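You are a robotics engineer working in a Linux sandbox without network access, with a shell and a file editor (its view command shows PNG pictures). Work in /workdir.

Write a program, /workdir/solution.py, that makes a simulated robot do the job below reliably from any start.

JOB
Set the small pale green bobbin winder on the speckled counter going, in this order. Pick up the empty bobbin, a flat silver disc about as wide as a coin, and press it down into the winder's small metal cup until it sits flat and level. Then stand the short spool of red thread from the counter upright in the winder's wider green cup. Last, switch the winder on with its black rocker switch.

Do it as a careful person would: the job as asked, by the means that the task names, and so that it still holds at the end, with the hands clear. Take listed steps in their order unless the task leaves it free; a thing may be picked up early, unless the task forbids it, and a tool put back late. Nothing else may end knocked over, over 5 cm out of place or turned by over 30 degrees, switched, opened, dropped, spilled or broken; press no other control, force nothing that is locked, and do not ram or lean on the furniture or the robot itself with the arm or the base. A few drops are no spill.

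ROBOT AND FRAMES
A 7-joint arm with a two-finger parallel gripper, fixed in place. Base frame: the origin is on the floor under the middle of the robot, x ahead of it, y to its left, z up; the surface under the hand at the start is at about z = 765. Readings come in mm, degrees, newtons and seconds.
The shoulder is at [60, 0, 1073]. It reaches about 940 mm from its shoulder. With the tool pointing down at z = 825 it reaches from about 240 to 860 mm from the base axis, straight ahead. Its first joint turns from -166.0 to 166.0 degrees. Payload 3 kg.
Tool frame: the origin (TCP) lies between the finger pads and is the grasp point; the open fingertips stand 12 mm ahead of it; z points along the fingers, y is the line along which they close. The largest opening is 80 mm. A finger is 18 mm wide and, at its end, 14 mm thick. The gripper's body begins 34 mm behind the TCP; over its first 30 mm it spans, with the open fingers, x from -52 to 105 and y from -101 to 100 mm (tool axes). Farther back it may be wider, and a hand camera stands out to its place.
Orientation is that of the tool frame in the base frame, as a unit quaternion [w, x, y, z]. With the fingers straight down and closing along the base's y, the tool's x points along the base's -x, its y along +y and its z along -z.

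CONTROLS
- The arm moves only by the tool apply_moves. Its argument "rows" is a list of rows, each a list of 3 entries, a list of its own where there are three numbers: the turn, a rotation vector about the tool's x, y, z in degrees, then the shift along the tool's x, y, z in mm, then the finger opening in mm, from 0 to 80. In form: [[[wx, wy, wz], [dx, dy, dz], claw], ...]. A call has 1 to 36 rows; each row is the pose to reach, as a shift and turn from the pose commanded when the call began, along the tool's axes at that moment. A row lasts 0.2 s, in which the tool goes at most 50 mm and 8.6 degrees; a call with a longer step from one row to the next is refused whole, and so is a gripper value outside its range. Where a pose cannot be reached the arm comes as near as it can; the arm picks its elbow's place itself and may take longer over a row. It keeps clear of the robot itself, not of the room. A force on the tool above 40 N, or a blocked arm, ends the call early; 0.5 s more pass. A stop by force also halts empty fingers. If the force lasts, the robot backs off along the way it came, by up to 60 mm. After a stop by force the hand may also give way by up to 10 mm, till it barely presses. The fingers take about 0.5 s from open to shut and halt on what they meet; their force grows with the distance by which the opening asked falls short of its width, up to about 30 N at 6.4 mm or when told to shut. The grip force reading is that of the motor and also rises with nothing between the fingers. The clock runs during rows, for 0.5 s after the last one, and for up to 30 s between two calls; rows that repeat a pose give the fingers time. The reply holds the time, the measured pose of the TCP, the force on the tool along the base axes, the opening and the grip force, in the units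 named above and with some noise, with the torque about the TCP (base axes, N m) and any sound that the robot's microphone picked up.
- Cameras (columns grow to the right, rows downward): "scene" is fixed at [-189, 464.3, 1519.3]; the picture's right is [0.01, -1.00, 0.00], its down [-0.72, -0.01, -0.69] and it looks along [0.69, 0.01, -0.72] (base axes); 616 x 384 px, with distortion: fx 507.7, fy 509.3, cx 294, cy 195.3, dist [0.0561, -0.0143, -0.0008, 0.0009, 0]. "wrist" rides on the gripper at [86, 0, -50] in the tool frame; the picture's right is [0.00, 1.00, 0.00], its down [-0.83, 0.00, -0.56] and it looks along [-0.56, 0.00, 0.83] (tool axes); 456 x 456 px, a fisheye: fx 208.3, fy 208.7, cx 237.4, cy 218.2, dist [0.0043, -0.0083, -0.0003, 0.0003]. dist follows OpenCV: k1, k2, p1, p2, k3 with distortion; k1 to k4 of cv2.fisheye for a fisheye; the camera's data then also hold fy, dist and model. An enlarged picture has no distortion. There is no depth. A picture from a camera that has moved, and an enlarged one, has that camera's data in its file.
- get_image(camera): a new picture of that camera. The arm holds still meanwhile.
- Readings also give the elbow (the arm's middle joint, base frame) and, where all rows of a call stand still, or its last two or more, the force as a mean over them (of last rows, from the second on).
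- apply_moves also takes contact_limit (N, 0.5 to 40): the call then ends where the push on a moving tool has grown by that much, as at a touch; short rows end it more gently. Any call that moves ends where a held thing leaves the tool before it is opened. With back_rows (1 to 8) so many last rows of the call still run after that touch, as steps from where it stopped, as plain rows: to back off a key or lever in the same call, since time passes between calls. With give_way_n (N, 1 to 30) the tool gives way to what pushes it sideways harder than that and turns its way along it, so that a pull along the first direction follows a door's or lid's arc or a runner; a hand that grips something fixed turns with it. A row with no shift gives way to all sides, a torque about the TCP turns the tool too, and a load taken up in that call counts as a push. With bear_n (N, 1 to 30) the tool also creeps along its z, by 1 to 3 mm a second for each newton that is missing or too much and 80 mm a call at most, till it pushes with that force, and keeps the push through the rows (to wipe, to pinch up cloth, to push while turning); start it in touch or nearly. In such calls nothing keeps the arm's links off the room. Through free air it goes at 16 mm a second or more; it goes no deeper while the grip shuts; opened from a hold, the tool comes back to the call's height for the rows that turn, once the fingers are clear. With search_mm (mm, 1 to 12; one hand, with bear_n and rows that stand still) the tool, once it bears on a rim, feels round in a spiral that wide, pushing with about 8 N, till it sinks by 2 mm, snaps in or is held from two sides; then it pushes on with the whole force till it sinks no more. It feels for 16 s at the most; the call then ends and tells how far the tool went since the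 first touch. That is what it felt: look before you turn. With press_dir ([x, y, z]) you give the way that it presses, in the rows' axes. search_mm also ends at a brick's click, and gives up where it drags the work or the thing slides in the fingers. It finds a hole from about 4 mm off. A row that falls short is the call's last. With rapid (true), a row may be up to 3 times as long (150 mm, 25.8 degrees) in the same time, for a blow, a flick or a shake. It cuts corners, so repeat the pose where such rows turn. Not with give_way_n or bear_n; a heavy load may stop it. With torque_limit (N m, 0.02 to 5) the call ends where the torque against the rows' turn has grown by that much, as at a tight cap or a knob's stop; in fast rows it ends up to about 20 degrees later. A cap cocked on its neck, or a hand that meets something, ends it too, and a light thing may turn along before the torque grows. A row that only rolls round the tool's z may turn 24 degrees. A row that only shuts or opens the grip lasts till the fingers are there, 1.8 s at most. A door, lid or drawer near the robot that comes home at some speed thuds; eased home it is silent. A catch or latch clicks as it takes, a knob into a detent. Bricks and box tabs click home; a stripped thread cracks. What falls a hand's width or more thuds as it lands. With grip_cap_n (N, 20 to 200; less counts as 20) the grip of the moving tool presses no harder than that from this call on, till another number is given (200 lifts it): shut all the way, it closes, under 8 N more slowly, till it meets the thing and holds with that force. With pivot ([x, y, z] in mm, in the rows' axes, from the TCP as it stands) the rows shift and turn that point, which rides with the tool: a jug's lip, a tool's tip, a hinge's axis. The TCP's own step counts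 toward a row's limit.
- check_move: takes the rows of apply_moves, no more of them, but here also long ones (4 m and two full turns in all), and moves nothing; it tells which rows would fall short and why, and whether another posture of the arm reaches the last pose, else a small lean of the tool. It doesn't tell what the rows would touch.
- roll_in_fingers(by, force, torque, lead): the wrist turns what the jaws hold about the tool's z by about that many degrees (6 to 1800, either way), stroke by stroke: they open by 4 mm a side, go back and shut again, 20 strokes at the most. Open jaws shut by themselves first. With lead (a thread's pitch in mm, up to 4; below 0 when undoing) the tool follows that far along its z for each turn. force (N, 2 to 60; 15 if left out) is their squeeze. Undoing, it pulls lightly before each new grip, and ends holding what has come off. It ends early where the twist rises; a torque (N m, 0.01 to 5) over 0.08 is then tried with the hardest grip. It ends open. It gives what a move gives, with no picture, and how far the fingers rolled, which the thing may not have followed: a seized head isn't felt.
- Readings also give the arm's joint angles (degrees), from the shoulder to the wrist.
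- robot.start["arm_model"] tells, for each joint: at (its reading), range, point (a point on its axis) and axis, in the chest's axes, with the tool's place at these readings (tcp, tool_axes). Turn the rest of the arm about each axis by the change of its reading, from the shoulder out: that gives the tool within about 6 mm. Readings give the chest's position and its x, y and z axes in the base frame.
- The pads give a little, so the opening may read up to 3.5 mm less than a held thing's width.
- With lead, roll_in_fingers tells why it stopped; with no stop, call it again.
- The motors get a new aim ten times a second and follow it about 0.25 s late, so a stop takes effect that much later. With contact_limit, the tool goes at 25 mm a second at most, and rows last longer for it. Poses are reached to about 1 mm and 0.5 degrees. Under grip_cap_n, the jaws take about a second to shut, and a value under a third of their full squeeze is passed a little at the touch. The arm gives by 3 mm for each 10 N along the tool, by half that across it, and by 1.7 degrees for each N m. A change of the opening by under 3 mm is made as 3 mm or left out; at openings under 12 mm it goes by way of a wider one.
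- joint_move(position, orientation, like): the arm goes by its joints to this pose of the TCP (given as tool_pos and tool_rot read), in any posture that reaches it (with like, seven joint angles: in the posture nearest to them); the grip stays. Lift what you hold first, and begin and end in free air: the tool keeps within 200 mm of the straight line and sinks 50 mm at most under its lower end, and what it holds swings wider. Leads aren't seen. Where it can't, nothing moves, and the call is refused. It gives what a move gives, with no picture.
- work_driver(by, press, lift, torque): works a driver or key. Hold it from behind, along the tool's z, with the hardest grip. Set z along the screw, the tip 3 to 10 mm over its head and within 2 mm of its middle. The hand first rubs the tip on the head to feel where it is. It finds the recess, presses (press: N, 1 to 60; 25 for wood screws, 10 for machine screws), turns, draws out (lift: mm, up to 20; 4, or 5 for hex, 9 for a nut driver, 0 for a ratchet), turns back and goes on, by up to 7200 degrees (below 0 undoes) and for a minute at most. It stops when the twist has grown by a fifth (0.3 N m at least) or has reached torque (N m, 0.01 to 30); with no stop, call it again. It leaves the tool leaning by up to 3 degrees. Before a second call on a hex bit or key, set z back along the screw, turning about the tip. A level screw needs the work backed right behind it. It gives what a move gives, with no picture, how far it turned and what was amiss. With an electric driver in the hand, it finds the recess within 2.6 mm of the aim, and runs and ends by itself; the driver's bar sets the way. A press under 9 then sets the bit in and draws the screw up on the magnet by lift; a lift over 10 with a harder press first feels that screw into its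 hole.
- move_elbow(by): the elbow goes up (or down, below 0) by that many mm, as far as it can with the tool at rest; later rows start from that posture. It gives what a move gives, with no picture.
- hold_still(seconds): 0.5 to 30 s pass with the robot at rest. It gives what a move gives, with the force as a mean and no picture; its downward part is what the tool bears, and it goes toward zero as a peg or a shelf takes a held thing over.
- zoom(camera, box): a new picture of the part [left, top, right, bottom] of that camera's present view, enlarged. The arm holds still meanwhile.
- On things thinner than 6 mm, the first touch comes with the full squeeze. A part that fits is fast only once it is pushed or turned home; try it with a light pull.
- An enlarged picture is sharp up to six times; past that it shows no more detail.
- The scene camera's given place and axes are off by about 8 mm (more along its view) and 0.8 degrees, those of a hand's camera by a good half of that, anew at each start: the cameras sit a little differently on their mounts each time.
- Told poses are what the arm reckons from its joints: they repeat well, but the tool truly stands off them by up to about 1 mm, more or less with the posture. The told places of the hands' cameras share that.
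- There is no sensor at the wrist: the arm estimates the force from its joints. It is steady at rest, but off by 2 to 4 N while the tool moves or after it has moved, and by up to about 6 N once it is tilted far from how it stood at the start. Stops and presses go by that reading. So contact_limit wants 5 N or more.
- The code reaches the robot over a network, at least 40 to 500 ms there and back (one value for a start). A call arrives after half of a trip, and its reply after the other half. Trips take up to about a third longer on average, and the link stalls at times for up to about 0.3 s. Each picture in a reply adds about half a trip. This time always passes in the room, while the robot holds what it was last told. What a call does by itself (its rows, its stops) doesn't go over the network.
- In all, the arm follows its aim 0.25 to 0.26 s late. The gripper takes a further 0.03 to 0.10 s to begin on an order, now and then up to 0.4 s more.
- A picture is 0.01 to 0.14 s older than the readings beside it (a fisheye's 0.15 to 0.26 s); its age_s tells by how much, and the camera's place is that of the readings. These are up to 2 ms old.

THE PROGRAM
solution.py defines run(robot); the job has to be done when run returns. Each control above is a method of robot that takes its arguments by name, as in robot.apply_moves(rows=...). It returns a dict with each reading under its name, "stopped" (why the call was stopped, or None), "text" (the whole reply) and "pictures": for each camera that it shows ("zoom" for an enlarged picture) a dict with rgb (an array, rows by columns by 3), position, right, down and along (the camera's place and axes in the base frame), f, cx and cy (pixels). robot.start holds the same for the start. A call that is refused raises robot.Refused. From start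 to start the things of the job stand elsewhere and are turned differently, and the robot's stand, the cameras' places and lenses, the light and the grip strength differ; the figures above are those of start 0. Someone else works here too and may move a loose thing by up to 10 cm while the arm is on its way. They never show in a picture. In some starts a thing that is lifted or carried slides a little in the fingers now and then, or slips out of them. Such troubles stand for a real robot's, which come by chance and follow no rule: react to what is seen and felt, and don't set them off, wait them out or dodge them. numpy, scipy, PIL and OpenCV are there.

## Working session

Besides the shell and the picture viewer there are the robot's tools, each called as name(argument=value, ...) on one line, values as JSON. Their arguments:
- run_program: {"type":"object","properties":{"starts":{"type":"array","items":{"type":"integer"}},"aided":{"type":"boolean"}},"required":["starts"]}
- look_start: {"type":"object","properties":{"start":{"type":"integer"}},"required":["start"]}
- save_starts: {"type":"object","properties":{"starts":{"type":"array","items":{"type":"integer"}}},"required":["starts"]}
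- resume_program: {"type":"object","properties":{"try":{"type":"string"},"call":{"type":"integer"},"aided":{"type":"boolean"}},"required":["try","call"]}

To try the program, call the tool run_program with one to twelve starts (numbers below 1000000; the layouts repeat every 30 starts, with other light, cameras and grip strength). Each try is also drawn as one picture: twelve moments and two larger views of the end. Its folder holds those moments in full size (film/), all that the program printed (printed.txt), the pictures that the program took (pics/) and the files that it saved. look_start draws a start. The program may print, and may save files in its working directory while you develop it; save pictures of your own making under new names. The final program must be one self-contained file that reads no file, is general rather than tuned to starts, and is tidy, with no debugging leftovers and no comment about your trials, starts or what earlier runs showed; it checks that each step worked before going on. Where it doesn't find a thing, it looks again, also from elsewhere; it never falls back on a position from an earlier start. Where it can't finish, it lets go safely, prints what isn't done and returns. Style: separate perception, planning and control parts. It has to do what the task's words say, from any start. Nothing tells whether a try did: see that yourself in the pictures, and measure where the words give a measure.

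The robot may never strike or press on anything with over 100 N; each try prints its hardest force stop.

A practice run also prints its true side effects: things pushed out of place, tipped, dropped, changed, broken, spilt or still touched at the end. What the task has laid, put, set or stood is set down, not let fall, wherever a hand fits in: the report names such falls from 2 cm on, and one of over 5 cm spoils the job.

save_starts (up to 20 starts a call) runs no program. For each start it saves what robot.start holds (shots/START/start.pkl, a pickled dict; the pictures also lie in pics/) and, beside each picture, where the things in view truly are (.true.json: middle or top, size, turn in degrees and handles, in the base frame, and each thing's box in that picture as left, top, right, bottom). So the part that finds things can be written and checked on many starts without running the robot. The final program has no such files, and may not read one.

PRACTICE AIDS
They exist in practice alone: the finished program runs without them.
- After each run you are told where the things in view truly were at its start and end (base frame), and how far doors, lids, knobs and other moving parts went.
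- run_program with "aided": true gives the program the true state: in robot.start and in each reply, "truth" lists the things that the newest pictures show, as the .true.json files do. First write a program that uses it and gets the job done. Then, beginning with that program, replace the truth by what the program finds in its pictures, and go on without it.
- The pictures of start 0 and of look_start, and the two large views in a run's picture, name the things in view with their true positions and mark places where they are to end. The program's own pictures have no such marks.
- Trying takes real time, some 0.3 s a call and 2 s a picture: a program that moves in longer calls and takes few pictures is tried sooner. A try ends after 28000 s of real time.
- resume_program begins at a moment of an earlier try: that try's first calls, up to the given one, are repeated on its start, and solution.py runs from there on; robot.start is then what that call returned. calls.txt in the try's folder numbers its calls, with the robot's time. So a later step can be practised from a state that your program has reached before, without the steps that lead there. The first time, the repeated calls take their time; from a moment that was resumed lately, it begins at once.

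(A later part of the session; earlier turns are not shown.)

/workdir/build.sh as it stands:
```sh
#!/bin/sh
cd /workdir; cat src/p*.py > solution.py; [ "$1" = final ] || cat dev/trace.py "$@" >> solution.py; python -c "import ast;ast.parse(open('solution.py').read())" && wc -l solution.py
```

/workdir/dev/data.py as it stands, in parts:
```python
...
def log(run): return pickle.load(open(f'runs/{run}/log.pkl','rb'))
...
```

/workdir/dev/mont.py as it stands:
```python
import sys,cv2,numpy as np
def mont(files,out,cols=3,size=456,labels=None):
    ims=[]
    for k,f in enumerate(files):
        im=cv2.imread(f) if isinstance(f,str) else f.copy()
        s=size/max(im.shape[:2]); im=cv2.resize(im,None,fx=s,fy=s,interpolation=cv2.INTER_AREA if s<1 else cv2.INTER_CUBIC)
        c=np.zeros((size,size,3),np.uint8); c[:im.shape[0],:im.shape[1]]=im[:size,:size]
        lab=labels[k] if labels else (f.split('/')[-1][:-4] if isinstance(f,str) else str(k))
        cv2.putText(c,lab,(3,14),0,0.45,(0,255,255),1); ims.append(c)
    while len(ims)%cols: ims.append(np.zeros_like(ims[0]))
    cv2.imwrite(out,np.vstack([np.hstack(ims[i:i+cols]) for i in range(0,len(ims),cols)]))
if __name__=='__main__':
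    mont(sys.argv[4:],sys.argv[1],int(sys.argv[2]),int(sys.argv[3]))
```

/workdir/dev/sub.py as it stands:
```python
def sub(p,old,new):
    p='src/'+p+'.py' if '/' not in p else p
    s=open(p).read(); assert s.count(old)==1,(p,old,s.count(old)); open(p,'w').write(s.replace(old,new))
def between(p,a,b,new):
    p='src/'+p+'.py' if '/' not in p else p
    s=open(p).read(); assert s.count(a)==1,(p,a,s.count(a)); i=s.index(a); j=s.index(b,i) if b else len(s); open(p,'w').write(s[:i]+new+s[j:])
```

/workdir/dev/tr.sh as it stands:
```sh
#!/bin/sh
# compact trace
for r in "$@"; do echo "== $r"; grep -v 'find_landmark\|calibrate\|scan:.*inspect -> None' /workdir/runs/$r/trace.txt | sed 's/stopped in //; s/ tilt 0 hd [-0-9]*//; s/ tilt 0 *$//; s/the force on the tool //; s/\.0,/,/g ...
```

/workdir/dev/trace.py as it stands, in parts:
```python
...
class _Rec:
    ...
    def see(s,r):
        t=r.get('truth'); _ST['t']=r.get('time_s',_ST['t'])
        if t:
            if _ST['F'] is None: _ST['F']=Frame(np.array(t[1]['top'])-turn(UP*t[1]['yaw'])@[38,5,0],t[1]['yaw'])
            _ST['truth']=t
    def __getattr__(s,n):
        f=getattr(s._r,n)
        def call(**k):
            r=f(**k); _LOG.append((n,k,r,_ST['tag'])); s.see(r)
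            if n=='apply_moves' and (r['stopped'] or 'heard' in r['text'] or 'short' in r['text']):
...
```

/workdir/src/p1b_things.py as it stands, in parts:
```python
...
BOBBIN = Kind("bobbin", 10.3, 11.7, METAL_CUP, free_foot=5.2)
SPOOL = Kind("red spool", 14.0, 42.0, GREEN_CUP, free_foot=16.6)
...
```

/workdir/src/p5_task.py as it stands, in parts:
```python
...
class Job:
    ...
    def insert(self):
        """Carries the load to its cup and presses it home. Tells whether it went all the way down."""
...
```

run_program(starts=[125,126,127,128,129,130,131,132], aided=true)

```text
start 125: the program ran to its end; ended at 97 s after 80 calls; force stops 0; side effects: none; picture: runs/032_start125/film.png
truly, at the start (base frame, mm): empty bobbin middle [132.0, 574.0, 771.0], turned 61.0 degrees; bobbin winder bobbin seat top [377.0, 634.0, 811.0], turned -45.0 degrees; thread spool middle [110.0, 386.0, 786.0], turned 120.0 degrees; bobbin winder spool holder top [329.0, 689.0, 808.0], turned -45.0 degrees; bobbin winder power switch middle [329.0, 640.0, 813.0], turned to -7.0 degrees (shut -7.0, open 7.0)
truly, at the end (base frame, mm): empty bobbin middle [378.0, 636.0, 817.0], turned 14.0 degrees; bobbin winder bobbin seat top [377.0, 634.0, 811.0], turned -49.0 degrees; thread spool middle [329.0, 688.0, 829.0], turned 173.0 degrees; bobbin winder spool holder top [329.0, 689.0, 808.0], turned -45.0 degrees; bobbin winder power switch middle [329.0, 640.0, 813.0], turned to -7.0 degrees (shut -7.0, open 7.0); bobbin winder spindle cup middle [377.0, 634.0, 811.0], turned to -3.5 degrees (shut 0.0, open 360.0); bobbin winder middle [346.0, 658.0, 794.0], turned -45.0 degrees; sewing machine power switch middle [159.0, 704.0, 805.0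], turned to -7.0 degrees (shut -7.0, open 7.0); bobbin winder cord middle [495.0, 761.0, 796.0]; sewing machine cord middle [355.0, 896.0, 796.0]; bobbin winder plug middle [563.0, 803.0, 925.0], turned -45.0 degrees; sewing machine plug middle [435.0, 930.0, 925.0], turned -45.0 degrees; laminator reverse button middle [456.0, 463.0, 858.0], slid to -0.0 (shut 0.0, open 3.0); sewing machine stitch dial middle [60.0, 704.0, 915.0], turned to 0.0 degrees (shut 0.0, open 70.0); thread spool middle [85.0, 792.0, 1071.0], turned 45.0 degrees; sewing machine middle [23.0, 857.0, 915.0], turned -45.0 degrees
truly, parts that move: bobbin winder power switch turns from -7 (shut) to 7 (open) degrees: -7 at the start, -7 to -7 on the way, -7 at the end; laminator reverse button slides from 0 (shut) to 3 (open) mm: -0 at the start, -0 to -0 on the way, -0 at the end; sewing machine handwheel turns from 0 (shut) to 360 (open) degrees: 0 at the start, 0 to 0 on the way, 0 at the end; sewing machine stitch dial turns from 0 (shut) to 70 (open) degrees: 0 at the start, 0 to 0 on the way, 0 at the end; sewing machine power switch turns from -7 (shut) to 7 (open) degrees: -7 at the start, -7 to -7 on the way, -7 at the end; bobbin winder spindle cup turns from 0 (shut) to 360 (open) degrees: 0 at the start, -5.5 to 0 on the way, -3.5 at the end; sewing machine bobbin door turns from 0 (shut) to 92 (open) degrees: 0 at the start, 0 to 0 on the way, 0 at the end
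                                                            ~~~~^^^
  File "solution.py", line 1651, in _fmt
    return '%s %s tilt %.0f hd %.0f'%(x.kind.name,_loc(x.centre),x.tilt,heading(x.axis)-_ST['job'].world.winder.yaw)+_tr(x.kind)
                                                                                                                     ~~~^^^^^^^^
  File "solution.py", line 1646, in _tr
    x=t[0 if kind is BOBBIN else 2]; return ' TRUE %s tilt %s'%(_loc(x['centre']),x['tilt'])
                                                                     ~^^^^^^^^^^
KeyError: 'centre'

start 126: the program ran to its end; ended at 122 s after 88 calls; force stops 0; side effects: none; picture: runs/032_start126/film.png
truly, at the start (base frame, mm): empty bobbin middle [248.0, 421.0, 771.0], turned -169.0 degrees; bobbin winder bobbin seat top [518.0, 634.0, 811.0], turned -45.0 degrees; thread spool middle [342.0, 238.0, 786.0], turned -41.0 degrees; bobbin winder spool holder top [470.0, 689.0, 808.0], turned -45.0 degrees; bobbin winder power switch middle [471.0, 640.0, 813.0], turned to -7.0 degrees (shut -7.0, open 7.0); thread spool middle [361.0, 431.0, 786.0], turned 45.0 degrees; sewing machine handwheel middle [307.0, 697.0, 985.0], turned to 0.0 degrees (shut 0.0, open 360.0); laminator reverse button middle [598.0, 463.0, 858.0], slid to -0.0 (shut 0.0, open 3.0); bobbin winder spindle cup middle [518.0, 634.0, 811.0], turned to 0.0 degrees (shut 0.0, open 360.0); card in a laminating pouch middle [566.0, 240.0, 795.0], turned -45.0 degrees; sewing machine stitch dial middle [202.0, 704.0, 915.0], turned to 0.0 degrees (shut 0.0, open 70.0); bobbin winder middle [488.0, 658.0, 794.0], turned -45.0 degrees; sewing machine power switch middle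 [301.0, 704.0, 805.0], turned to -7.0 degrees (shut -7.0, open 7.0); thread spool middle [226.0, 792.0, 1071.0], turned 45.0 degrees; laminator middle [686.0, 360.0, 810.0], turned -45.0 degrees
truly, at the end (base frame, mm): empty bobbin middle [519.0, 634.0, 817.0], turned -140.0 degrees; bobbin winder bobbin seat top [518.0, 634.0, 811.0], turned -110.0 degrees; thread spool middle [470.0, 690.0, 829.0], turned 7.0 degrees; bobbin winder spool holder top [470.0, 689.0, 808.0], turned -45.0 degrees; bobbin winder power switch middle [470.0, 640.0, 813.0], turned to 7.0 degrees (shut -7.0, open 7.0); thread spool middle [361.0, 431.0, 786.0], turned 45.0 degrees; sewing machine handwheel middle [307.0, 697.0, 985.0], turned to 0.0 degrees (shut 0.0, open 360.0); sewing machine power switch middle [301.0, 704.0, 805.0], turned to -7.0 degrees (shut -7.0, open 7.0); bobbin winder spindle cup middle [518.0, 634.0, 811.0], turned to 3534.6 degrees (shut 0.0, open 360.0); bobbin winder middle [488.0, 658.0, 794.0], turned -45.0 degrees; sewing machine stitch dial middle [202.0, 704.0, 915.0], turned to 0.0 degrees (shut 0.0, open 70.0); laminator reverse button middle [598.0, 463.0, 858.0], slid to -0.0 (shut 0.0, open 3.0); thread spool middle [226.0, 792.0, 1071.0], turned 45.0 degrees; card in a laminating pouch middle [566.0, 240.0, 795.0], turned -45.0 degrees; sewing machine middle [165.0, 857.0, 915.0], turned -45.0 degrees; laminator middle [686.0, 360.0, 810.0], turned -45.0 degrees
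truly, parts that move: bobbin winder power switch turns from -7 (shut) to 7 (open) degrees: -7 at the start, -7 to 7 on the way, 7 at the end; sewing machine handwheel turns from 0 (shut) to 360 (open) degrees: 0 at the start, 0 to 0 on the way, 0 at the end; laminator reverse button slides from 0 (shut) to 3 (open) mm: -0 at the start, -0 to -0 on the way, -0 at the end; bobbin winder spindle cup turns from 0 (shut) to 360 (open) degrees: 0 at the start, 0 to 3534.6 on the way, 3534.6 at the end; sewing machine stitch dial turns from 0 (shut) to 70 (open) degrees: 0 at the start, 0 to 0 on the way, 0 at the end; sewing machine power switch turns from -7 (shut) to 7 (open) degrees: -7 at the start, -7 to -7 on the way, -7 at the end
Done: the bobbin and the spool are in their cups and the winder runs.

start 127: the program ran to its end; ended at 101 s after 72 calls; force stops 0; side effects: none; picture: runs/032_start127/film.png
truly, at the start (base frame, mm): empty bobbin middle [380.0, 325.0, 771.0], turned -4.0 degrees; bobbin winder bobbin seat top [765.0, 132.0, 811.0], turned -90.0 degrees; thread spool middle [381.0, -9.0, 786.0], turned -31.0 degrees; bobbin winder spool holder top [770.0, 205.0, 808.0], turned -90.0 degrees; bobbin winder power switch middle [735.0, 170.0, 813.0], turned to -7.0 degrees (shut -7.0, open 7.0); sewing machine stitch dial middle [590.0, 405.0, 915.0], turned to 0.0 degrees (shut 0.0, open 70.0); sewing machine handwheel middle [660.0, 326.0, 985.0], turned to 0.0 degrees (shut 0.0, open 360.0); thread spool middle [670.0, 450.0, 1071.0], turned 0.0 degrees; sewing machine middle [673.0, 540.0, 915.0], turned -90.0 degrees; sewing machine power switch middle [660.0, 335.0, 805.0], turned to -7.0 degrees (shut -7.0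, open 7.0); leather bookmark middle [420.0, 570.0, 766.0], turned -90.0 degrees; thread spool middle [510.0, 100.0, 786.0], turned 0.0 degrees; sewing machine foot lever middle [660.0, 609.0, 933.0], turned to 0.2 degrees (shut 0.0, open 40.0); sewing machine reverse button middle [607.0, 690.0, 985.0], slid to -0.0 (shut 0.0, open 3.0); leather bookmark middle [420.0, 625.0, 766.0], turned -90.0 degrees; sewing machine start button middle [607.0, 690.0, 950.0], slid to -0.0 (shut 0.0, open 3.0)
truly, at the end (base frame, mm): empty bobbin middle [765.0, 132.0, 817.0], turned 175.0 degrees; bobbin winder bobbin seat top [765.0, 132.0, 811.0], turned 59.0 degrees; thread spool middle [770.0, 204.0, 829.0], turned 9.0 degrees; bobbin winder spool holder top [770.0, 205.0, 808.0], turned -90.0 degrees; bobbin winder power switch middle [735.0, 170.0, 813.0], turned to 7.0 degrees (shut -7.0, open 7.0); thread spool middle [510.0, 100.0, 786.0], turned 0.0 degrees; sewing machine handwheel middle [660.0, 326.0, 985.0], turned to 0.0 degrees (shut 0.0, open 360.0); sewing machine power switch middle [660.0, 335.0, 805.0], turned to -7.0 degrees (shut -7.0, open 7.0); bobbin winder spindle cup middle [765.0, 132.0, 811.0], turned to 3388.6 degrees (shut 0.0, open 360.0); bobbin winder middle [760.0, 170.0, 794.0], turned -90.0 degrees; sewing machine stitch dial middle [590.0, 405.0, 915.0], turned to 0.0 degrees (shut 0.0, open 70.0); laminator reverse button middle [700.0, -45.0, 858.0], slid to -0.0 (shut 0.0, open 3.0); thread spool middle [670.0, 450.0, 1071.0], turned 0.0 degrees; card in a laminating pouch middle [520.0, -180.0, 795.0], turned -90.0 degrees; sewing machine middle [673.0, 540.0, 915.0], turned -90.0 degrees; laminator middle [690.0, -180.0, 810.0],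 turned -90.0 degrees
truly, parts that move: bobbin winder power switch turns from -7 (shut) to 7 (open) degrees: -7 at the start, -7 to 7 on the way, 7 at the end; sewing machine stitch dial turns from 0 (shut) to 70 (open) degrees: 0 at the start, 0 to 0 on the way, 0 at the end; sewing machine handwheel turns from 0 (shut) to 360 (open) degrees: 0 at the start, 0 to 0 on the way, 0 at the end; sewing machine power switch turns from -7 (shut) to 7 (open) degrees: -7 at the start, -7 to -7 on the way, -7 at the end; sewing machine foot lever turns from 0 (shut) to 40 (open) degrees: 0.2 at the start, 0.2 to 0.2 on the way, 0.2 at the end; sewing machine reverse button slides from 0 (shut) to 3 (open) mm: -0 at the start, -0 to -0 on the way, -0 at the end; sewing machine start button slides from 0 (shut) to 3 (open) mm: -0 at the start, -0 to -0 on the way, -0 at the end; laminator reverse button slides from 0 (shut) to 3 (open) mm: -0 at the start, -0 to -0 on the way, -0 at the end
Done: the bobbin and the spool are in their cups and the winder runs.

start 128: the program ran to its end; ended at 128 s after 81 calls; force stops 0; side effects: none; picture: runs/032_start128/film.png
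truly, at the start (base frame, mm): empty bobbin middle [340.0, 238.0, 771.0], turned -162.0 degrees; bobbin winder bobbin seat top [518.0, 634.0, 811.0], turned -45.0 degrees; thread spool middle [397.0, 610.0, 786.0], turned 136.0 degrees; bobbin winder spool holder top [470.0, 689.0, 808.0], turned -45.0 degrees; bobbin winder power switch middle [471.0, 640.0, 813.0], turned to -7.0 degrees (shut -7.0, open 7.0); sewing machine handwheel middle [307.0, 697.0, 985.0], turned to 0.0 degrees (shut 0.0, open 360.0); thread spool middle [361.0, 431.0, 786.0], turned 45.0 degrees; laminator reverse button middle [598.0, 463.0, 858.0], slid to -0.0 (shut 0.0, open 3.0); sewing machine stitch dial middle [202.0, 704.0, 915.0], turned to 0.0 degrees (shut 0.0, open 70.0); bobbin winder spindle cup middle [518.0, 634.0, 811.0], turned to 0.0 degrees (shut 0.0, open 360.0); thread spool middle [226.0, 792.0, 1071.0], turned 45.0 degrees; bobbin winder middle [488.0, 658.0, 794.0], turned -45.0 degrees; sewing machine power switch middle [301.0, 704.0, 805.0], turned to -7.0 degrees (shut -7.0, open 7.0); card in a laminating pouch middle [566.0, 240.0, 795.0], turned -45.0 degrees; laminator middle [686.0, 360.0, 810.0], turned -45.0 degrees
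truly, at the end (base frame, mm): empty bobbin middle [519.0, 634.0, 817.0], turned -44.0 degrees; bobbin winder bobbin seat top [518.0, 634.0, 811.0], turned 44.0 degrees; thread spool middle [471.0, 689.0, 829.0], turned 128.0 degrees; bobbin winder spool holder top [470.0, 689.0, 808.0], turned -45.0 degrees; bobbin winder power switch middle [470.0, 640.0, 813.0], turned to 7.0 degrees (shut -7.0, open 7.0); thread spool middle [361.0, 431.0, 786.0], turned 45.0 degrees; sewing machine handwheel middle [307.0, 697.0, 985.0], turned to 0.0 degrees (shut 0.0, open 360.0); sewing machine power switch middle [301.0, 704.0, 805.0], turned to -7.0 degrees (shut -7.0, open 7.0); bobbin winder spindle cup middle [518.0, 634.0, 811.0], turned to 4409.1 degrees (shut 0.0, open 360.0); bobbin winder middle [488.0, 658.0, 794.0], turned -45.0 degrees; sewing machine stitch dial middle [202.0, 704.0, 915.0], turned to 0.0 degrees (shut 0.0, open 70.0); laminator reverse button middle [598.0, 463.0, 858.0], slid to -0.0 (shut 0.0, open 3.0); thread spool middle [226.0, 792.0, 1071.0], turned 45.0 degrees; card in a laminating pouch middle [566.0, 240.0, 795.0], turned -45.0 degrees; sewing machine middle [165.0, 857.0, 915.0], turned -45.0 degrees; laminator middle [686.0, 360.0, 810.0], turned -45.0 degrees
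truly, parts that move: bobbin winder power switch turns from -7 (shut) to 7 (open) degrees: -7 at the start, -7 to 7 on the way, 7 at the end; sewing machine handwheel turns from 0 (shut) to 360 (open) degrees: 0 at the start, 0 to 0 on the way, 0 at the end; laminator reverse button slides from 0 (shut) to 3 (open) mm: -0 at the start, -0 to -0 on the way, -0 at the end; sewing machine stitch dial turns from 0 (shut) to 70 (open) degrees: 0 at the start, 0 to 0 on the way, 0 at the end; bobbin winder spindle cup turns from 0 (shut) to 360 (open) degrees: 0 at the start, 0 to 4409.1 on the way, 4409.1 at the end; sewing machine power switch turns from -7 (shut) to 7 (open) degrees: -7 at the start, -7 to -7 on the way, -7 at the end; thread drawer slides from 0 (shut) to 379 (open) mm: 0 at the start, 0 to 0 on the way, 0 at the end; bobbins drawer slides from 0 (shut) to 379 (open) mm: 0 at the start, 0 to 0 on the way, 0 at the end
Done: the bobbin and the spool are in their cups and the winder runs.

start 129: the program ran to its end; ended at 352 s after 264 calls; force stops 0; side effects: none; picture: runs/032_start129/film.png
truly, at the start (base frame, mm): empty bobbin middle [348.0, 523.0, 771.0], turned 2.0 degrees; bobbin winder bobbin seat top [412.0, 599.0, 811.0], turned -45.0 degrees; thread spool middle [132.0, 546.0, 786.0], turned 90.0 degrees; bobbin winder spool holder top [364.0, 654.0, 808.0], turned -45.0 degrees; bobbin winder power switch middle [364.0, 605.0, 813.0], turned to -7.0 degrees (shut -7.0, open 7.0); card in a laminating pouch middle [460.0, 205.0, 795.0], turned -45.0 degrees; laminator reverse button middle [491.0, 428.0, 858.0], slid to -0.0 (shut 0.0, open 3.0); thread spool middle [255.0, 396.0, 786.0], turned 45.0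 degrees; laminator middle [580.0, 325.0, 810.0], turned -45.0 degrees
truly, at the end (base frame, mm): empty bobbin middle [412.0, 598.0, 817.0], turned -167.0 degrees; bobbin winder bobbin seat top [412.0, 599.0, 811.0], turned 125.0 degrees; thread spool middle [365.0, 653.0, 829.0], turned 87.0 degrees; bobbin winder spool holder top [364.0, 654.0, 808.0], turned -45.0 degrees; bobbin winder power switch middle [364.0, 604.0, 813.0], turned to 7.0 degrees (shut -7.0, open 7.0); thread spool middle [255.0, 396.0, 786.0], turned 45.0 degrees; sewing machine handwheel middle [200.0, 662.0, 985.0], turned to 0.0 degrees (shut 0.0, open 360.0); sewing machine power switch middle [194.0, 668.0, 805.0], turned to -7.0 degrees (shut -7.0, open 7.0); bobbin winder spindle cup middle [412.0, 599.0, 811.0], turned to 3410.3 degrees (shut 0.0, open 360.0); bobbin winder middle [382.0, 622.0, 794.0], turned -45.0 degrees; sewing machine stitch dial middle [96.0, 668.0, 915.0], turned to 0.0 degrees (shut 0.0, open 70.0); laminator reverse button middle [491.0, 428.0, 858.0], slid to -0.0 (shut 0.0, open 3.0); thread spool middle [120.0, 757.0, 1071.0], turned 45.0 degrees; card in a laminating pouch middle [460.0, 205.0, 795.0], turned -45.0 degrees; sewing machine middle [58.0, 822.0, 915.0], turned -45.0 degrees; laminator middle [580.0, 325.0, 810.0], turned -45.0 degrees
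truly, parts that move: bobbin winder power switch turns from -7 (shut) to 7 (open) degrees: -7 at the start, -7 to 7 on the way, 7 at the end; laminator reverse button slides from 0 (shut) to 3 (open) mm: -0 at the start, -0 to -0 on the way, -0 at the end; sewing machine handwheel turns from 0 (shut) to 360 (open) degrees: 0 at the start, 0 to 0 on the way, 0 at the end; sewing machine stitch dial turns from 0 (shut) to 70 (open) degrees: 0 at the start, 0 to 0 on the way, 0 at the end; sewing machine power switch turns from -7 (shut) to 7 (open) degrees: -7 at the start, -7 to -7 on the way, -7 at the end; bobbin winder spindle cup turns from 0 (shut) to 360 (open) degrees: 0 at the start, -3.5 to 3410.3 on the way, 3410.3 at the end; thread drawer slides from 0 (shut) to 379 (open) mm: 0 at the start, 0 to 0 on the way, 0 at the end; sewing machine foot lever turns from 0 (shut) to 40 (open) degrees: 0.2 at the start, 0.2 to 0.2 on the way, 0.2 at the end
Done: the bobbin and the spool are in their cups and the winder runs.

start 130: the program ran to its end; ended at 92 s after 76 calls; force stops 0; side effects: none; picture: runs/032_start130/film.png
truly, at the start (base frame, mm): empty bobbin middle [28.0, 541.0, 771.0], turned 87.0 degrees; bobbin winder bobbin seat top [483.0, 670.0, 811.0], turned -45.0 degrees; thread spool middle [370.0, 254.0, 786.0], turned -105.0 degrees; bobbin winder spool holder top [435.0, 725.0, 808.0], turned -45.0 degrees; bobbin winder power switch middle [435.0, 675.0, 813.0], turned to -7.0 degrees (shut -7.0, open 7.0); card in a laminating pouch middle [530.0, 276.0, 795.0], turned -45.0 degrees; thread spool middle [325.0, 467.0, 786.0], turned 45.0 degrees; laminator reverse button middle [562.0, 498.0, 858.0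], slid to -0.0 (shut 0.0, open 3.0)
truly, at the end (base frame, mm): empty bobbin middle [483.0, 670.0, 817.0], turned -84.0 degrees; bobbin winder bobbin seat top [483.0, 670.0, 811.0], turned 120.0 degrees; thread spool middle [435.0, 725.0, 829.0], turned -76.0 degrees; bobbin winder spool holder top [435.0, 725.0, 808.0], turned -45.0 degrees; bobbin winder power switch middle [435.0, 675.0, 813.0], turned to 7.0 degrees (shut -7.0, open 7.0); thread spool middle [325.0, 467.0, 786.0], turned 45.0 degrees; sewing machine handwheel middle [271.0, 733.0, 985.0], turned to 0.0 degrees (shut 0.0, open 360.0); sewing machine power switch middle [265.0, 739.0, 805.0], turned to -7.0 degrees (shut -7.0, open 7.0); bobbin winder spindle cup middle [483.0, 670.0, 811.0], turned to 3044.9 degrees (shut 0.0, open 360.0); bobbin winder middle [453.0, 693.0, 794.0], turned -45.0 degrees; sewing machine stitch dial middle [167.0, 739.0, 915.0], turned to 0.0 degrees (shut 0.0, open 70.0); laminator reverse button middle [562.0, 498.0, 858.0], slid to -0.0 (shut 0.0, open 3.0); thread spool middle [191.0, 827.0, 1071.0], turned 45.0 degrees; card in a laminating pouch middle [530.0, 276.0, 795.0], turned -45.0 degrees; sewing machine middle [129.0, 893.0, 915.0], turned -45.0 degrees; laminator middle [651.0, 396.0, 810.0], turned -45.0 degrees
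truly, parts that move: bobbin winder power switch turns from -7 (shut) to 7 (open) degrees: -7 at the start, -7 to 7 on the way, 7 at the end; laminator reverse button slides from 0 (shut) to 3 (open) mm: -0 at the start, -0 to -0 on the way, -0 at the end; sewing machine handwheel turns from 0 (shut) to 360 (open) degrees: 0 at the start, 0 to 0 on the way, 0 at the end; sewing machine stitch dial turns from 0 (shut) to 70 (open) degrees: 0 at the start, 0 to 0 on the way, 0 at the end; sewing machine power switch turns from -7 (shut) to 7 (open) degrees: -7 at the start, -7 to -7 on the way, -7 at the end; bobbin winder spindle cup turns from 0 (shut) to 360 (open) degrees: 0 at the start, 0 to 3044.9 on the way, 3044.9 at the end
Done: the bobbin and the spool are in their cups and the winder runs.

start 131: the program ran to its end; ended at 84 s after 73 calls; force stops 0; side effects: none; picture: runs/032_start131/film.png
truly, at the start (base frame, mm): empty bobbin middle [211.0, 501.0, 771.0], turned -13.0 degrees; bobbin winder bobbin seat top [448.0, 564.0, 811.0], turned -45.0 degrees; thread spool middle [279.0, 472.0, 786.0], turned 11.0 degrees; bobbin winder spool holder top [400.0, 619.0, 808.0], turned -45.0 degrees; bobbin winder power switch middle [400.0, 569.0, 813.0], turned to -7.0 degrees (shut -7.0, open 7.0); card in a laminating pouch middle [495.0, 170.0, 795.0], turned -45.0 degrees; laminator reverse button middle [527.0, 392.0, 858.0], slid to -0.0 (shut 0.0, open 3.0); laminator middle [615.0, 290.0, 810.0], turned -45.0 degrees; thread spool middle [290.0, 361.0, 786.0], turned 45.0 degrees
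truly, at the end (base frame, mm): empty bobbin middle [447.0, 564.0, 817.0], turned 29.0 degrees; bobbin winder bobbin seat top [448.0, 564.0, 811.0], turned 15.0 degrees; thread spool middle [399.0, 619.0, 829.0], turned 90.0 degrees; bobbin winder spool holder top [400.0, 619.0, 808.0], turned -45.0 degrees; bobbin winder power switch middle [399.0, 569.0, 813.0], turned to 7.0 degrees (shut -7.0, open 7.0); thread spool middle [290.0, 361.0, 786.0], turned 45.0 degrees; sewing machine handwheel middle [236.0, 627.0, 985.0], turned to 0.0 degrees (shut 0.0, open 360.0); sewing machine power switch middle [230.0, 633.0, 805.0], turned to -7.0 degrees (shut -7.0, open 7.0); bobbin winder spindle cup middle [448.0, 564.0, 811.0], turned to 2940.5 degrees (shut 0.0, open 360.0); bobbin winder middle [417.0, 587.0, 794.0], turned -45.0 degrees; sewing machine stitch dial middle [131.0, 633.0, 915.0], turned to 0.0 degrees (shut 0.0, open 70.0); laminator reverse button middle [527.0, 392.0, 858.0], slid to -0.0 (shut 0.0, open 3.0); thread spool middle [156.0, 721.0, 1071.0], turned 45.0 degrees; card in a laminating pouch middle [495.0, 170.0, 795.0], turned -45.0 degrees; sewing machine middle [94.0, 787.0, 915.0], turned -45.0 degrees; laminator middle [615.0, 290.0, 810.0], turned -45.0 degrees
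truly, parts that move: bobbin winder power switch turns from -7 (shut) to 7 (open) degrees: -7 at the start, -7 to 7 on the way, 7 at the end; laminator reverse button slides from 0 (shut) to 3 (open) mm: -0 at the start, -0 to -0 on the way, -0 at the end; sewing machine handwheel turns from 0 (shut) to 360 (open) degrees: 0 at the start, 0 to 0 on the way, 0 at the end; sewing machine stitch dial turns from 0 (shut) to 70 (open) degrees: 0 at the start, 0 to 0 on the way, 0 at the end; sewing machine power switch turns from -7 (shut) to 7 (open) degrees: -7 at the start, -7 to -7 on the way, -7 at the end; bobbin winder spindle cup turns from 0 (shut) to 360 (open) degrees: 0 at the start, 0 to 2940.5 on the way, 2940.5 at the end; sewing machine foot lever turns from 0 (shut) to 40 (open) degrees: 0.2 at the start, 0.2 to 0.2 on the way, 0.2 at the end
Done: the bobbin and the spool are in their cups and the winder runs.

start 132: the program ran to its end; ended at 236 s after 253 calls; force stops 0; side effects: none; picture: runs/032_start132/film.png
truly, at the start (base frame, mm): empty bobbin middle [107.0, 414.0, 771.0], turned 162.0 degrees; bobbin winder bobbin seat top [483.0, 599.0, 811.0], turned -45.0 degrees; thread spool middle [491.0, 434.0, 786.0], turned -62.0 degrees; bobbin winder spool holder top [435.0, 654.0, 808.0], turned -45.0 degrees; bobbin winder power switch middle [435.0, 605.0, 813.0], turned to -7.0 degrees (shut -7.0, open 7.0); sewing machine handwheel middle [271.0, 662.0, 985.0], turned to 0.0 degrees (shut 0.0, open 360.0); thread spool middle [191.0, 757.0, 1071.0], turned 45.0 degrees; sewing machine stitch dial middle [167.0, 668.0, 915.0], turned to 0.0 degrees (shut 0.0, open 70.0); sewing machine power switch middle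 [265.0, 668.0, 805.0], turned to -7.0 degrees (shut -7.0, open 7.0); thread spool middle [325.0, 396.0, 786.0], turned 45.0 degrees; sewing machine middle [129.0, 822.0, 915.0], turned -45.0 degrees; bobbin winder spindle cup middle [483.0, 599.0, 811.0], turned to 0.0 degrees (shut 0.0, open 360.0); laminator reverse button middle [562.0, 428.0, 858.0], slid to -0.0 (shut 0.0, open 3.0); bobbin winder middle [453.0, 622.0, 794.0], turned -45.0 degrees
truly, at the end (base frame, mm): empty bobbin middle [482.0, 597.0, 819.0], turned 149.0 degrees; bobbin winder bobbin seat top [483.0, 599.0, 811.0], turned -93.0 degrees; thread spool middle [433.0, 655.0, 829.0], turned 31.0 degrees; bobbin winder spool holder top [435.0, 654.0, 808.0], turned -45.0 degrees; bobbin winder power switch middle [435.0, 604.0, 813.0], turned to 7.0 degrees (shut -7.0, open 7.0); thread spool middle [325.0, 396.0, 786.0], turned 45.0 degrees; sewing machine handwheel middle [271.0, 662.0, 985.0], turned to 0.0 degrees (shut 0.0, open 360.0); sewing machine power switch middle [265.0, 668.0, 805.0], turned to -7.0 degrees (shut -7.0, open 7.0); bobbin winder spindle cup middle [483.0, 599.0, 811.0], turned to 3192.4 degrees (shut 0.0, open 360.0); sewing machine stitch dial middle [167.0, 668.0, 915.0], turned to 0.0 degrees (shut 0.0, open 70.0); bobbin winder middle [453.0, 622.0, 794.0], turned -45.0 degrees; laminator reverse button middle [562.0, 428.0, 858.0], slid to -0.0 (shut 0.0, open 3.0); thread spool middle [191.0, 757.0, 1071.0], turned 45.0 degrees; card in a laminating pouch middle [530.0, 205.0, 795.0], turned -45.0 degrees; sewing machine middle [129.0, 822.0, 915.0], turned -45.0 degrees; laminator middle [651.0, 325.0, 810.0], turned -45.0 degrees
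truly, parts that move: bobbin winder power switch turns from -7 (shut) to 7 (open) degrees: -7 at the start, -7 to 7 on the way, 7 at the end; sewing machine handwheel turns from 0 (shut) to 360 (open) degrees: 0 at the start, 0 to 0 on the way, 0 at the end; sewing machine stitch dial turns from 0 (shut) to 70 (open) degrees: 0 at the start, 0 to 0 on the way, 0 at the end; sewing machine power switch turns from -7 (shut) to 7 (open) degrees: -7 at the start, -7 to -7 on the way, -7 at the end; bobbin winder spindle cup turns from 0 (shut) to 360 (open) degrees: 0 at the start, 0 to 3192.4 on the way, 3192.4 at the end; laminator reverse button slides from 0 (shut) to 3 (open) mm: -0 at the start, -0 to -0 on the way, -0 at the end
Done: the bobbin and the spool are in their cups and the winder runs.
```

```bash
cd /workdir && python - <<'E'
import sys; sys.path.insert(0,'dev')
from sub import *
sub('dev/trace.py','''    x=t[0 if kind is BOBBIN else 2]; return''','''    x=_ST.get(kind)
    if not x: return ''
    return''')
sub('dev/trace.py','''            _ST['truth']=t
''','''            _ST['truth']=t
            for k,x in enumerate(t[:3]):
                if x['name']=='empty bobbin': _ST[BOBBIN]=x
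                if x['name']=='thread spool' and k and t[k-1]['name'].endswith('seat'): _ST[SPOOL]=x
''')
from data import *
L=log('032_start125'); print([x['name'] for x in L[-1][2]['truth']][:6]); print(L[0][2]['truth'][0])
E
dev/tr.sh 032_start132 | tail -75
```

```text
['empty bobbin', 'thread spool', 'bobbin winder spool holder', 'bobbin winder power switch', 'bobbin winder spindle cup', 'bobbin winder']
{'name': 'empty bobbin', 'centre': [132.0, 574.0, 771.0], 'size': [21.0, 21.0, 12.0], 'yaw': 61.0, 'tilt': 0, 'foot_top_z': [765.0, 776.0]}
 57.0 #56 insert.cup -> None 
 58.4 #59 insert.exact_winder -> frame [0.6, -1.9, 0] -1.4 
 58.4 #59 insert.insertion -> plan [38.1, 3.1, 65.5] cost 2 yaw 450 pitch 19 top 150 
 61.9 #61 insert.cup -> None 
 63.3 #64 insert.exact_winder -> frame [1, -1.8, 0] -1.4 
 63.3 #64 insert.insertion -> plan [38.4, 3.2, 65.5] cost 2 yaw 450 pitch 19 top 150 
 66.9 #66 insert.cup -> None 
 68.3 #69 insert.exact_winder -> frame [0.6, -1.9, 0] -1.4 
 68.3 #69 load:bobbin.insert -> False (5s)
 68.3 #69 set_down.set_down -> plan [21.8, -157.5, 19.6] cost 3 yaw 440 pitch 20 top 150 
 72.2 #71 set_down.load -> load[-5.4, 0.2, 12.6] lean 0.0 at [21.7, -158, 26] TRUE [21, -157.6, 26]
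 76.8 #73 stop: row 12: changed by as much as [21.9, -157.3, 19.2] w 18.6 []
 76.8 #73 touch dz -0.4 xy err [0.3 0. ] joints [ 37. 34. 17. 123. -75. 16. -92.]
 79.5 #76 let_go.inspect -> bobbin [21.6, -158.3, 5.9] TRUE [21.7, -158.3, 6]
 79.5 grasp -> plan [22.1, -156.9, 19.6] cost 1 yaw 430 pitch 20 top 77
 81.4 #79 pick_up.inspect -> bobbin [21.9, -158.7, 5.9] TRUE [21.7, -158.3, 6]
 87.1 #83 insert.load -> load[-5.7, 0.2, 13] lean 0.9 at [22.2, -158.6, 24.9] TRUE [21.7, -158.3, 25] tilt 1 
 87.1 #83 insert.insertion -> plan [38.5, 3.3, 66] cost 1 yaw 450 pitch 19 top 86 
 89.9 #85 insert.cup -> None 
 91.3 #88 insert.exact_winder -> frame [1.4, -1, 0] -0.1 
 91.3 #88 insert.insertion -> plan [39.2, 5, 66] cost 2 yaw 450 pitch 19 top 150 
 94.0 #89 stop: row 6: the held thing left the tool; the commanded [40.4, -114.1, 95.2] w 0.0 ['heard: thud']
 94.0 #89 load:bobbin.insert -> False 
 96.7 #92 let_go.inspect -> None 
 96.7 #97 let_go.scan -> None 
 99.8 #99 look_into_cup:bobbin.inspect -> None 
103.0 #110 load:bobbin.scan -> None (4s)
114.9 #130 load:bobbin.scan -> None (4s)
123.7 #147 load:bobbin.scan -> None (4s)
132.2 #168 load:bobbin.scan -> None (4s)
142.4 #189 load:bobbin.scan -> None (4s)
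142.4 #189 load:bobbin.take_hints -> ([71, -195.4, 5.9], [14, 113.5, 5.9], [-125.1, -268.9, 5.9], [16.9, 42.8, 48.9], [200.5, 8.6, 5.9]) 
152.4 #191 examine.inspect -> bobbin [70.3, -191.2, 10.5] tilt 92 hd 92 TRUE [69.8, -190.9, 10] tilt 90 
152.4 grasp -> plan [70.3, -191.2, 16.7] cost 22 yaw 452 pitch -10 top 100
154.3 #194 pick_up.inspect -> bobbin [70.6, -190.8, 10.3] tilt 90 hd 91 TRUE [69.8, -190.9, 10] tilt 90 
160.6 #198 insert.load -> load[1.8, 0.3, 7.2] lean -88.5 at [70.8, -190.6, 29] TRUE [70.5, -190.2, 29] tilt 90 
160.6 #198 insert.insertion -> None 
160.6 #198 load:bobbin.insert -> False 
160.6 #198 set_down.set_down -> plan [26, -156.1, 14.8] cost 53 yaw 380 pitch 45 top 41 
164.5 #200 set_down.load -> load[1.8, 0.1, 7.1] lean -37.5 at [32, -154.2, 31.3] TRUE [31.6, -154.1, 30] tilt 145 
169.1 #202 stop: row 12: changed by as much as [25.8, -155.8, 15.5] w 18.6 []
169.1 #202 touch dz 0.8 xy err [0.1 0.3] joints [ 64. 39. 5. 112. -64. 56. -36.]
171.9 #205 let_go.inspect -> bobbin [32.4, -153.4, 5.9] TRUE [33.1, -152.7, 6] tilt 180 
171.9 grasp -> plan [32.9, -152, 19.6] cost 0 yaw 430 pitch 20 top 73
175.5 #208 pick_up.inspect -> bobbin [33.2, -153.7, 5.9] TRUE [33.1, -152.7, 6] tilt 180 
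181.8 #212 insert.load -> load[-6, -0, 13.3] lean 0.5 at [33.7, -153.7, 25.3] TRUE [33.8, -153.4, 26] tilt 180 
181.8 #212 insert.insertion -> plan [39.4, 5, 66.4] cost 1 yaw 450 pitch 20 top 86 
184.6 #214 insert.cup -> None 
186.0 #217 insert.exact_winder -> frame [0.7, -1.8, 0] -1.3 
186.0 #217 insert.insertion -> plan [38.9, 3.5, 66.4] cost 2 yaw 450 pitch 20 top 150 
189.6 #219 insert.cup -> [41.5, 2.5, 50] 
189.6 #220 insert.load -> load[-5.9, 0.1, 13.3] lean -0.8 at [38, -59.8, 71.9] TRUE [37.3, -59.3, 72] tilt 179 
191.9 #222 insert.load -> load[-5.8, 0.1, 13.5] lean -1.6 at [41.7, 2.6, 71.7] TRUE [41.5, 2.9, 73] tilt 179 
195.4 #224 stop: row 7: changed by as much as [41.3, 3.9, 68.9] w 18.5 []
195.4 #224 touch dz 2.4 xy err [0.1 0.3] joints [ 31. 48. 26. 95. -47. 28. -138.]
195.4 #224 load:bobbin.insert -> True 
198.1 #227 let_go.inspect -> bobbin [39.5, 3.2, 51.9] TRUE [40.1, 4.3, 54] tilt 167 
198.1 grasp -> plan [163.9, -106.2, 31.6] cost 36 yaw 360 pitch 40 top 127
198.1 #227 pick_up.elbow_swing -> None 
203.9 #230 pick_up.inspect -> red spool [156.3, -107.3, 18.7] tilt 8 hd 18 TRUE [160.3, -106, 21]
211.4 #234 insert.load -> load[-19.8, 1.1, 21.6] lean -1.9 at [157.8, -107.9, 20.1] TRUE [159.6, -106.7, 21]
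211.4 #234 insert.insertion -> plan [-33.4, 9.2, 93.3] cost 10 yaw 460 pitch 42 top 124 
215.6 #236 insert.cup -> [-34, 8.9, 58] 
215.6 #237 insert.load -> load[-18.9, 1.2, 21.9] lean 0.1 at [-22.5, -51, 95.3] TRUE [-24.2, -50.2, 96] tilt 2 
217.9 #239 insert.load -> load[-18.6, 1.5, 22.3] lean 1.6 at [-35.1, 9.8, 95.3] TRUE [-37, 9.2, 96] tilt 2 
222.2 #241 touch dz -0.8 xy err [0.1 0.5] joints [ 52. 46. 2. 92. -86. 1. -95.]
222.2 #241 load:spool.insert -> True 
225.4 #244 let_go.inspect -> red spool [-36.4, 9.6, 64] TRUE [-37, 9.2, 64]
227.2 #246 look_into_cup:bobbin.inspect -> bobbin [39.7, 3.3, 51.9] TRUE [40.1, 4.3, 54] tilt 167 
227.2 #247 look_into_cup:spool.inspect -> red spool [-35.7, 8.3, 64] TRUE [-37, 9.2, 64]
227.2 #247 .count_seated -> 2 
229.1 #248 switch_on.switch_press -> plan [0.1, -30.6, 66.4] cost 1 yaw 450 pitch 20 top 150 
232.7 #250 stop: row 7: changed by as much as [0.5, -30.5, 65.5] w 0.0 ['heard: click']
232.7 #250 touch dz 2.1 xy err [ 0.3 -0.2] joints [ 35. 44. 24. 101. -50. 25. -130.]
235.7 #253 switch_on.lamp -> True 
```

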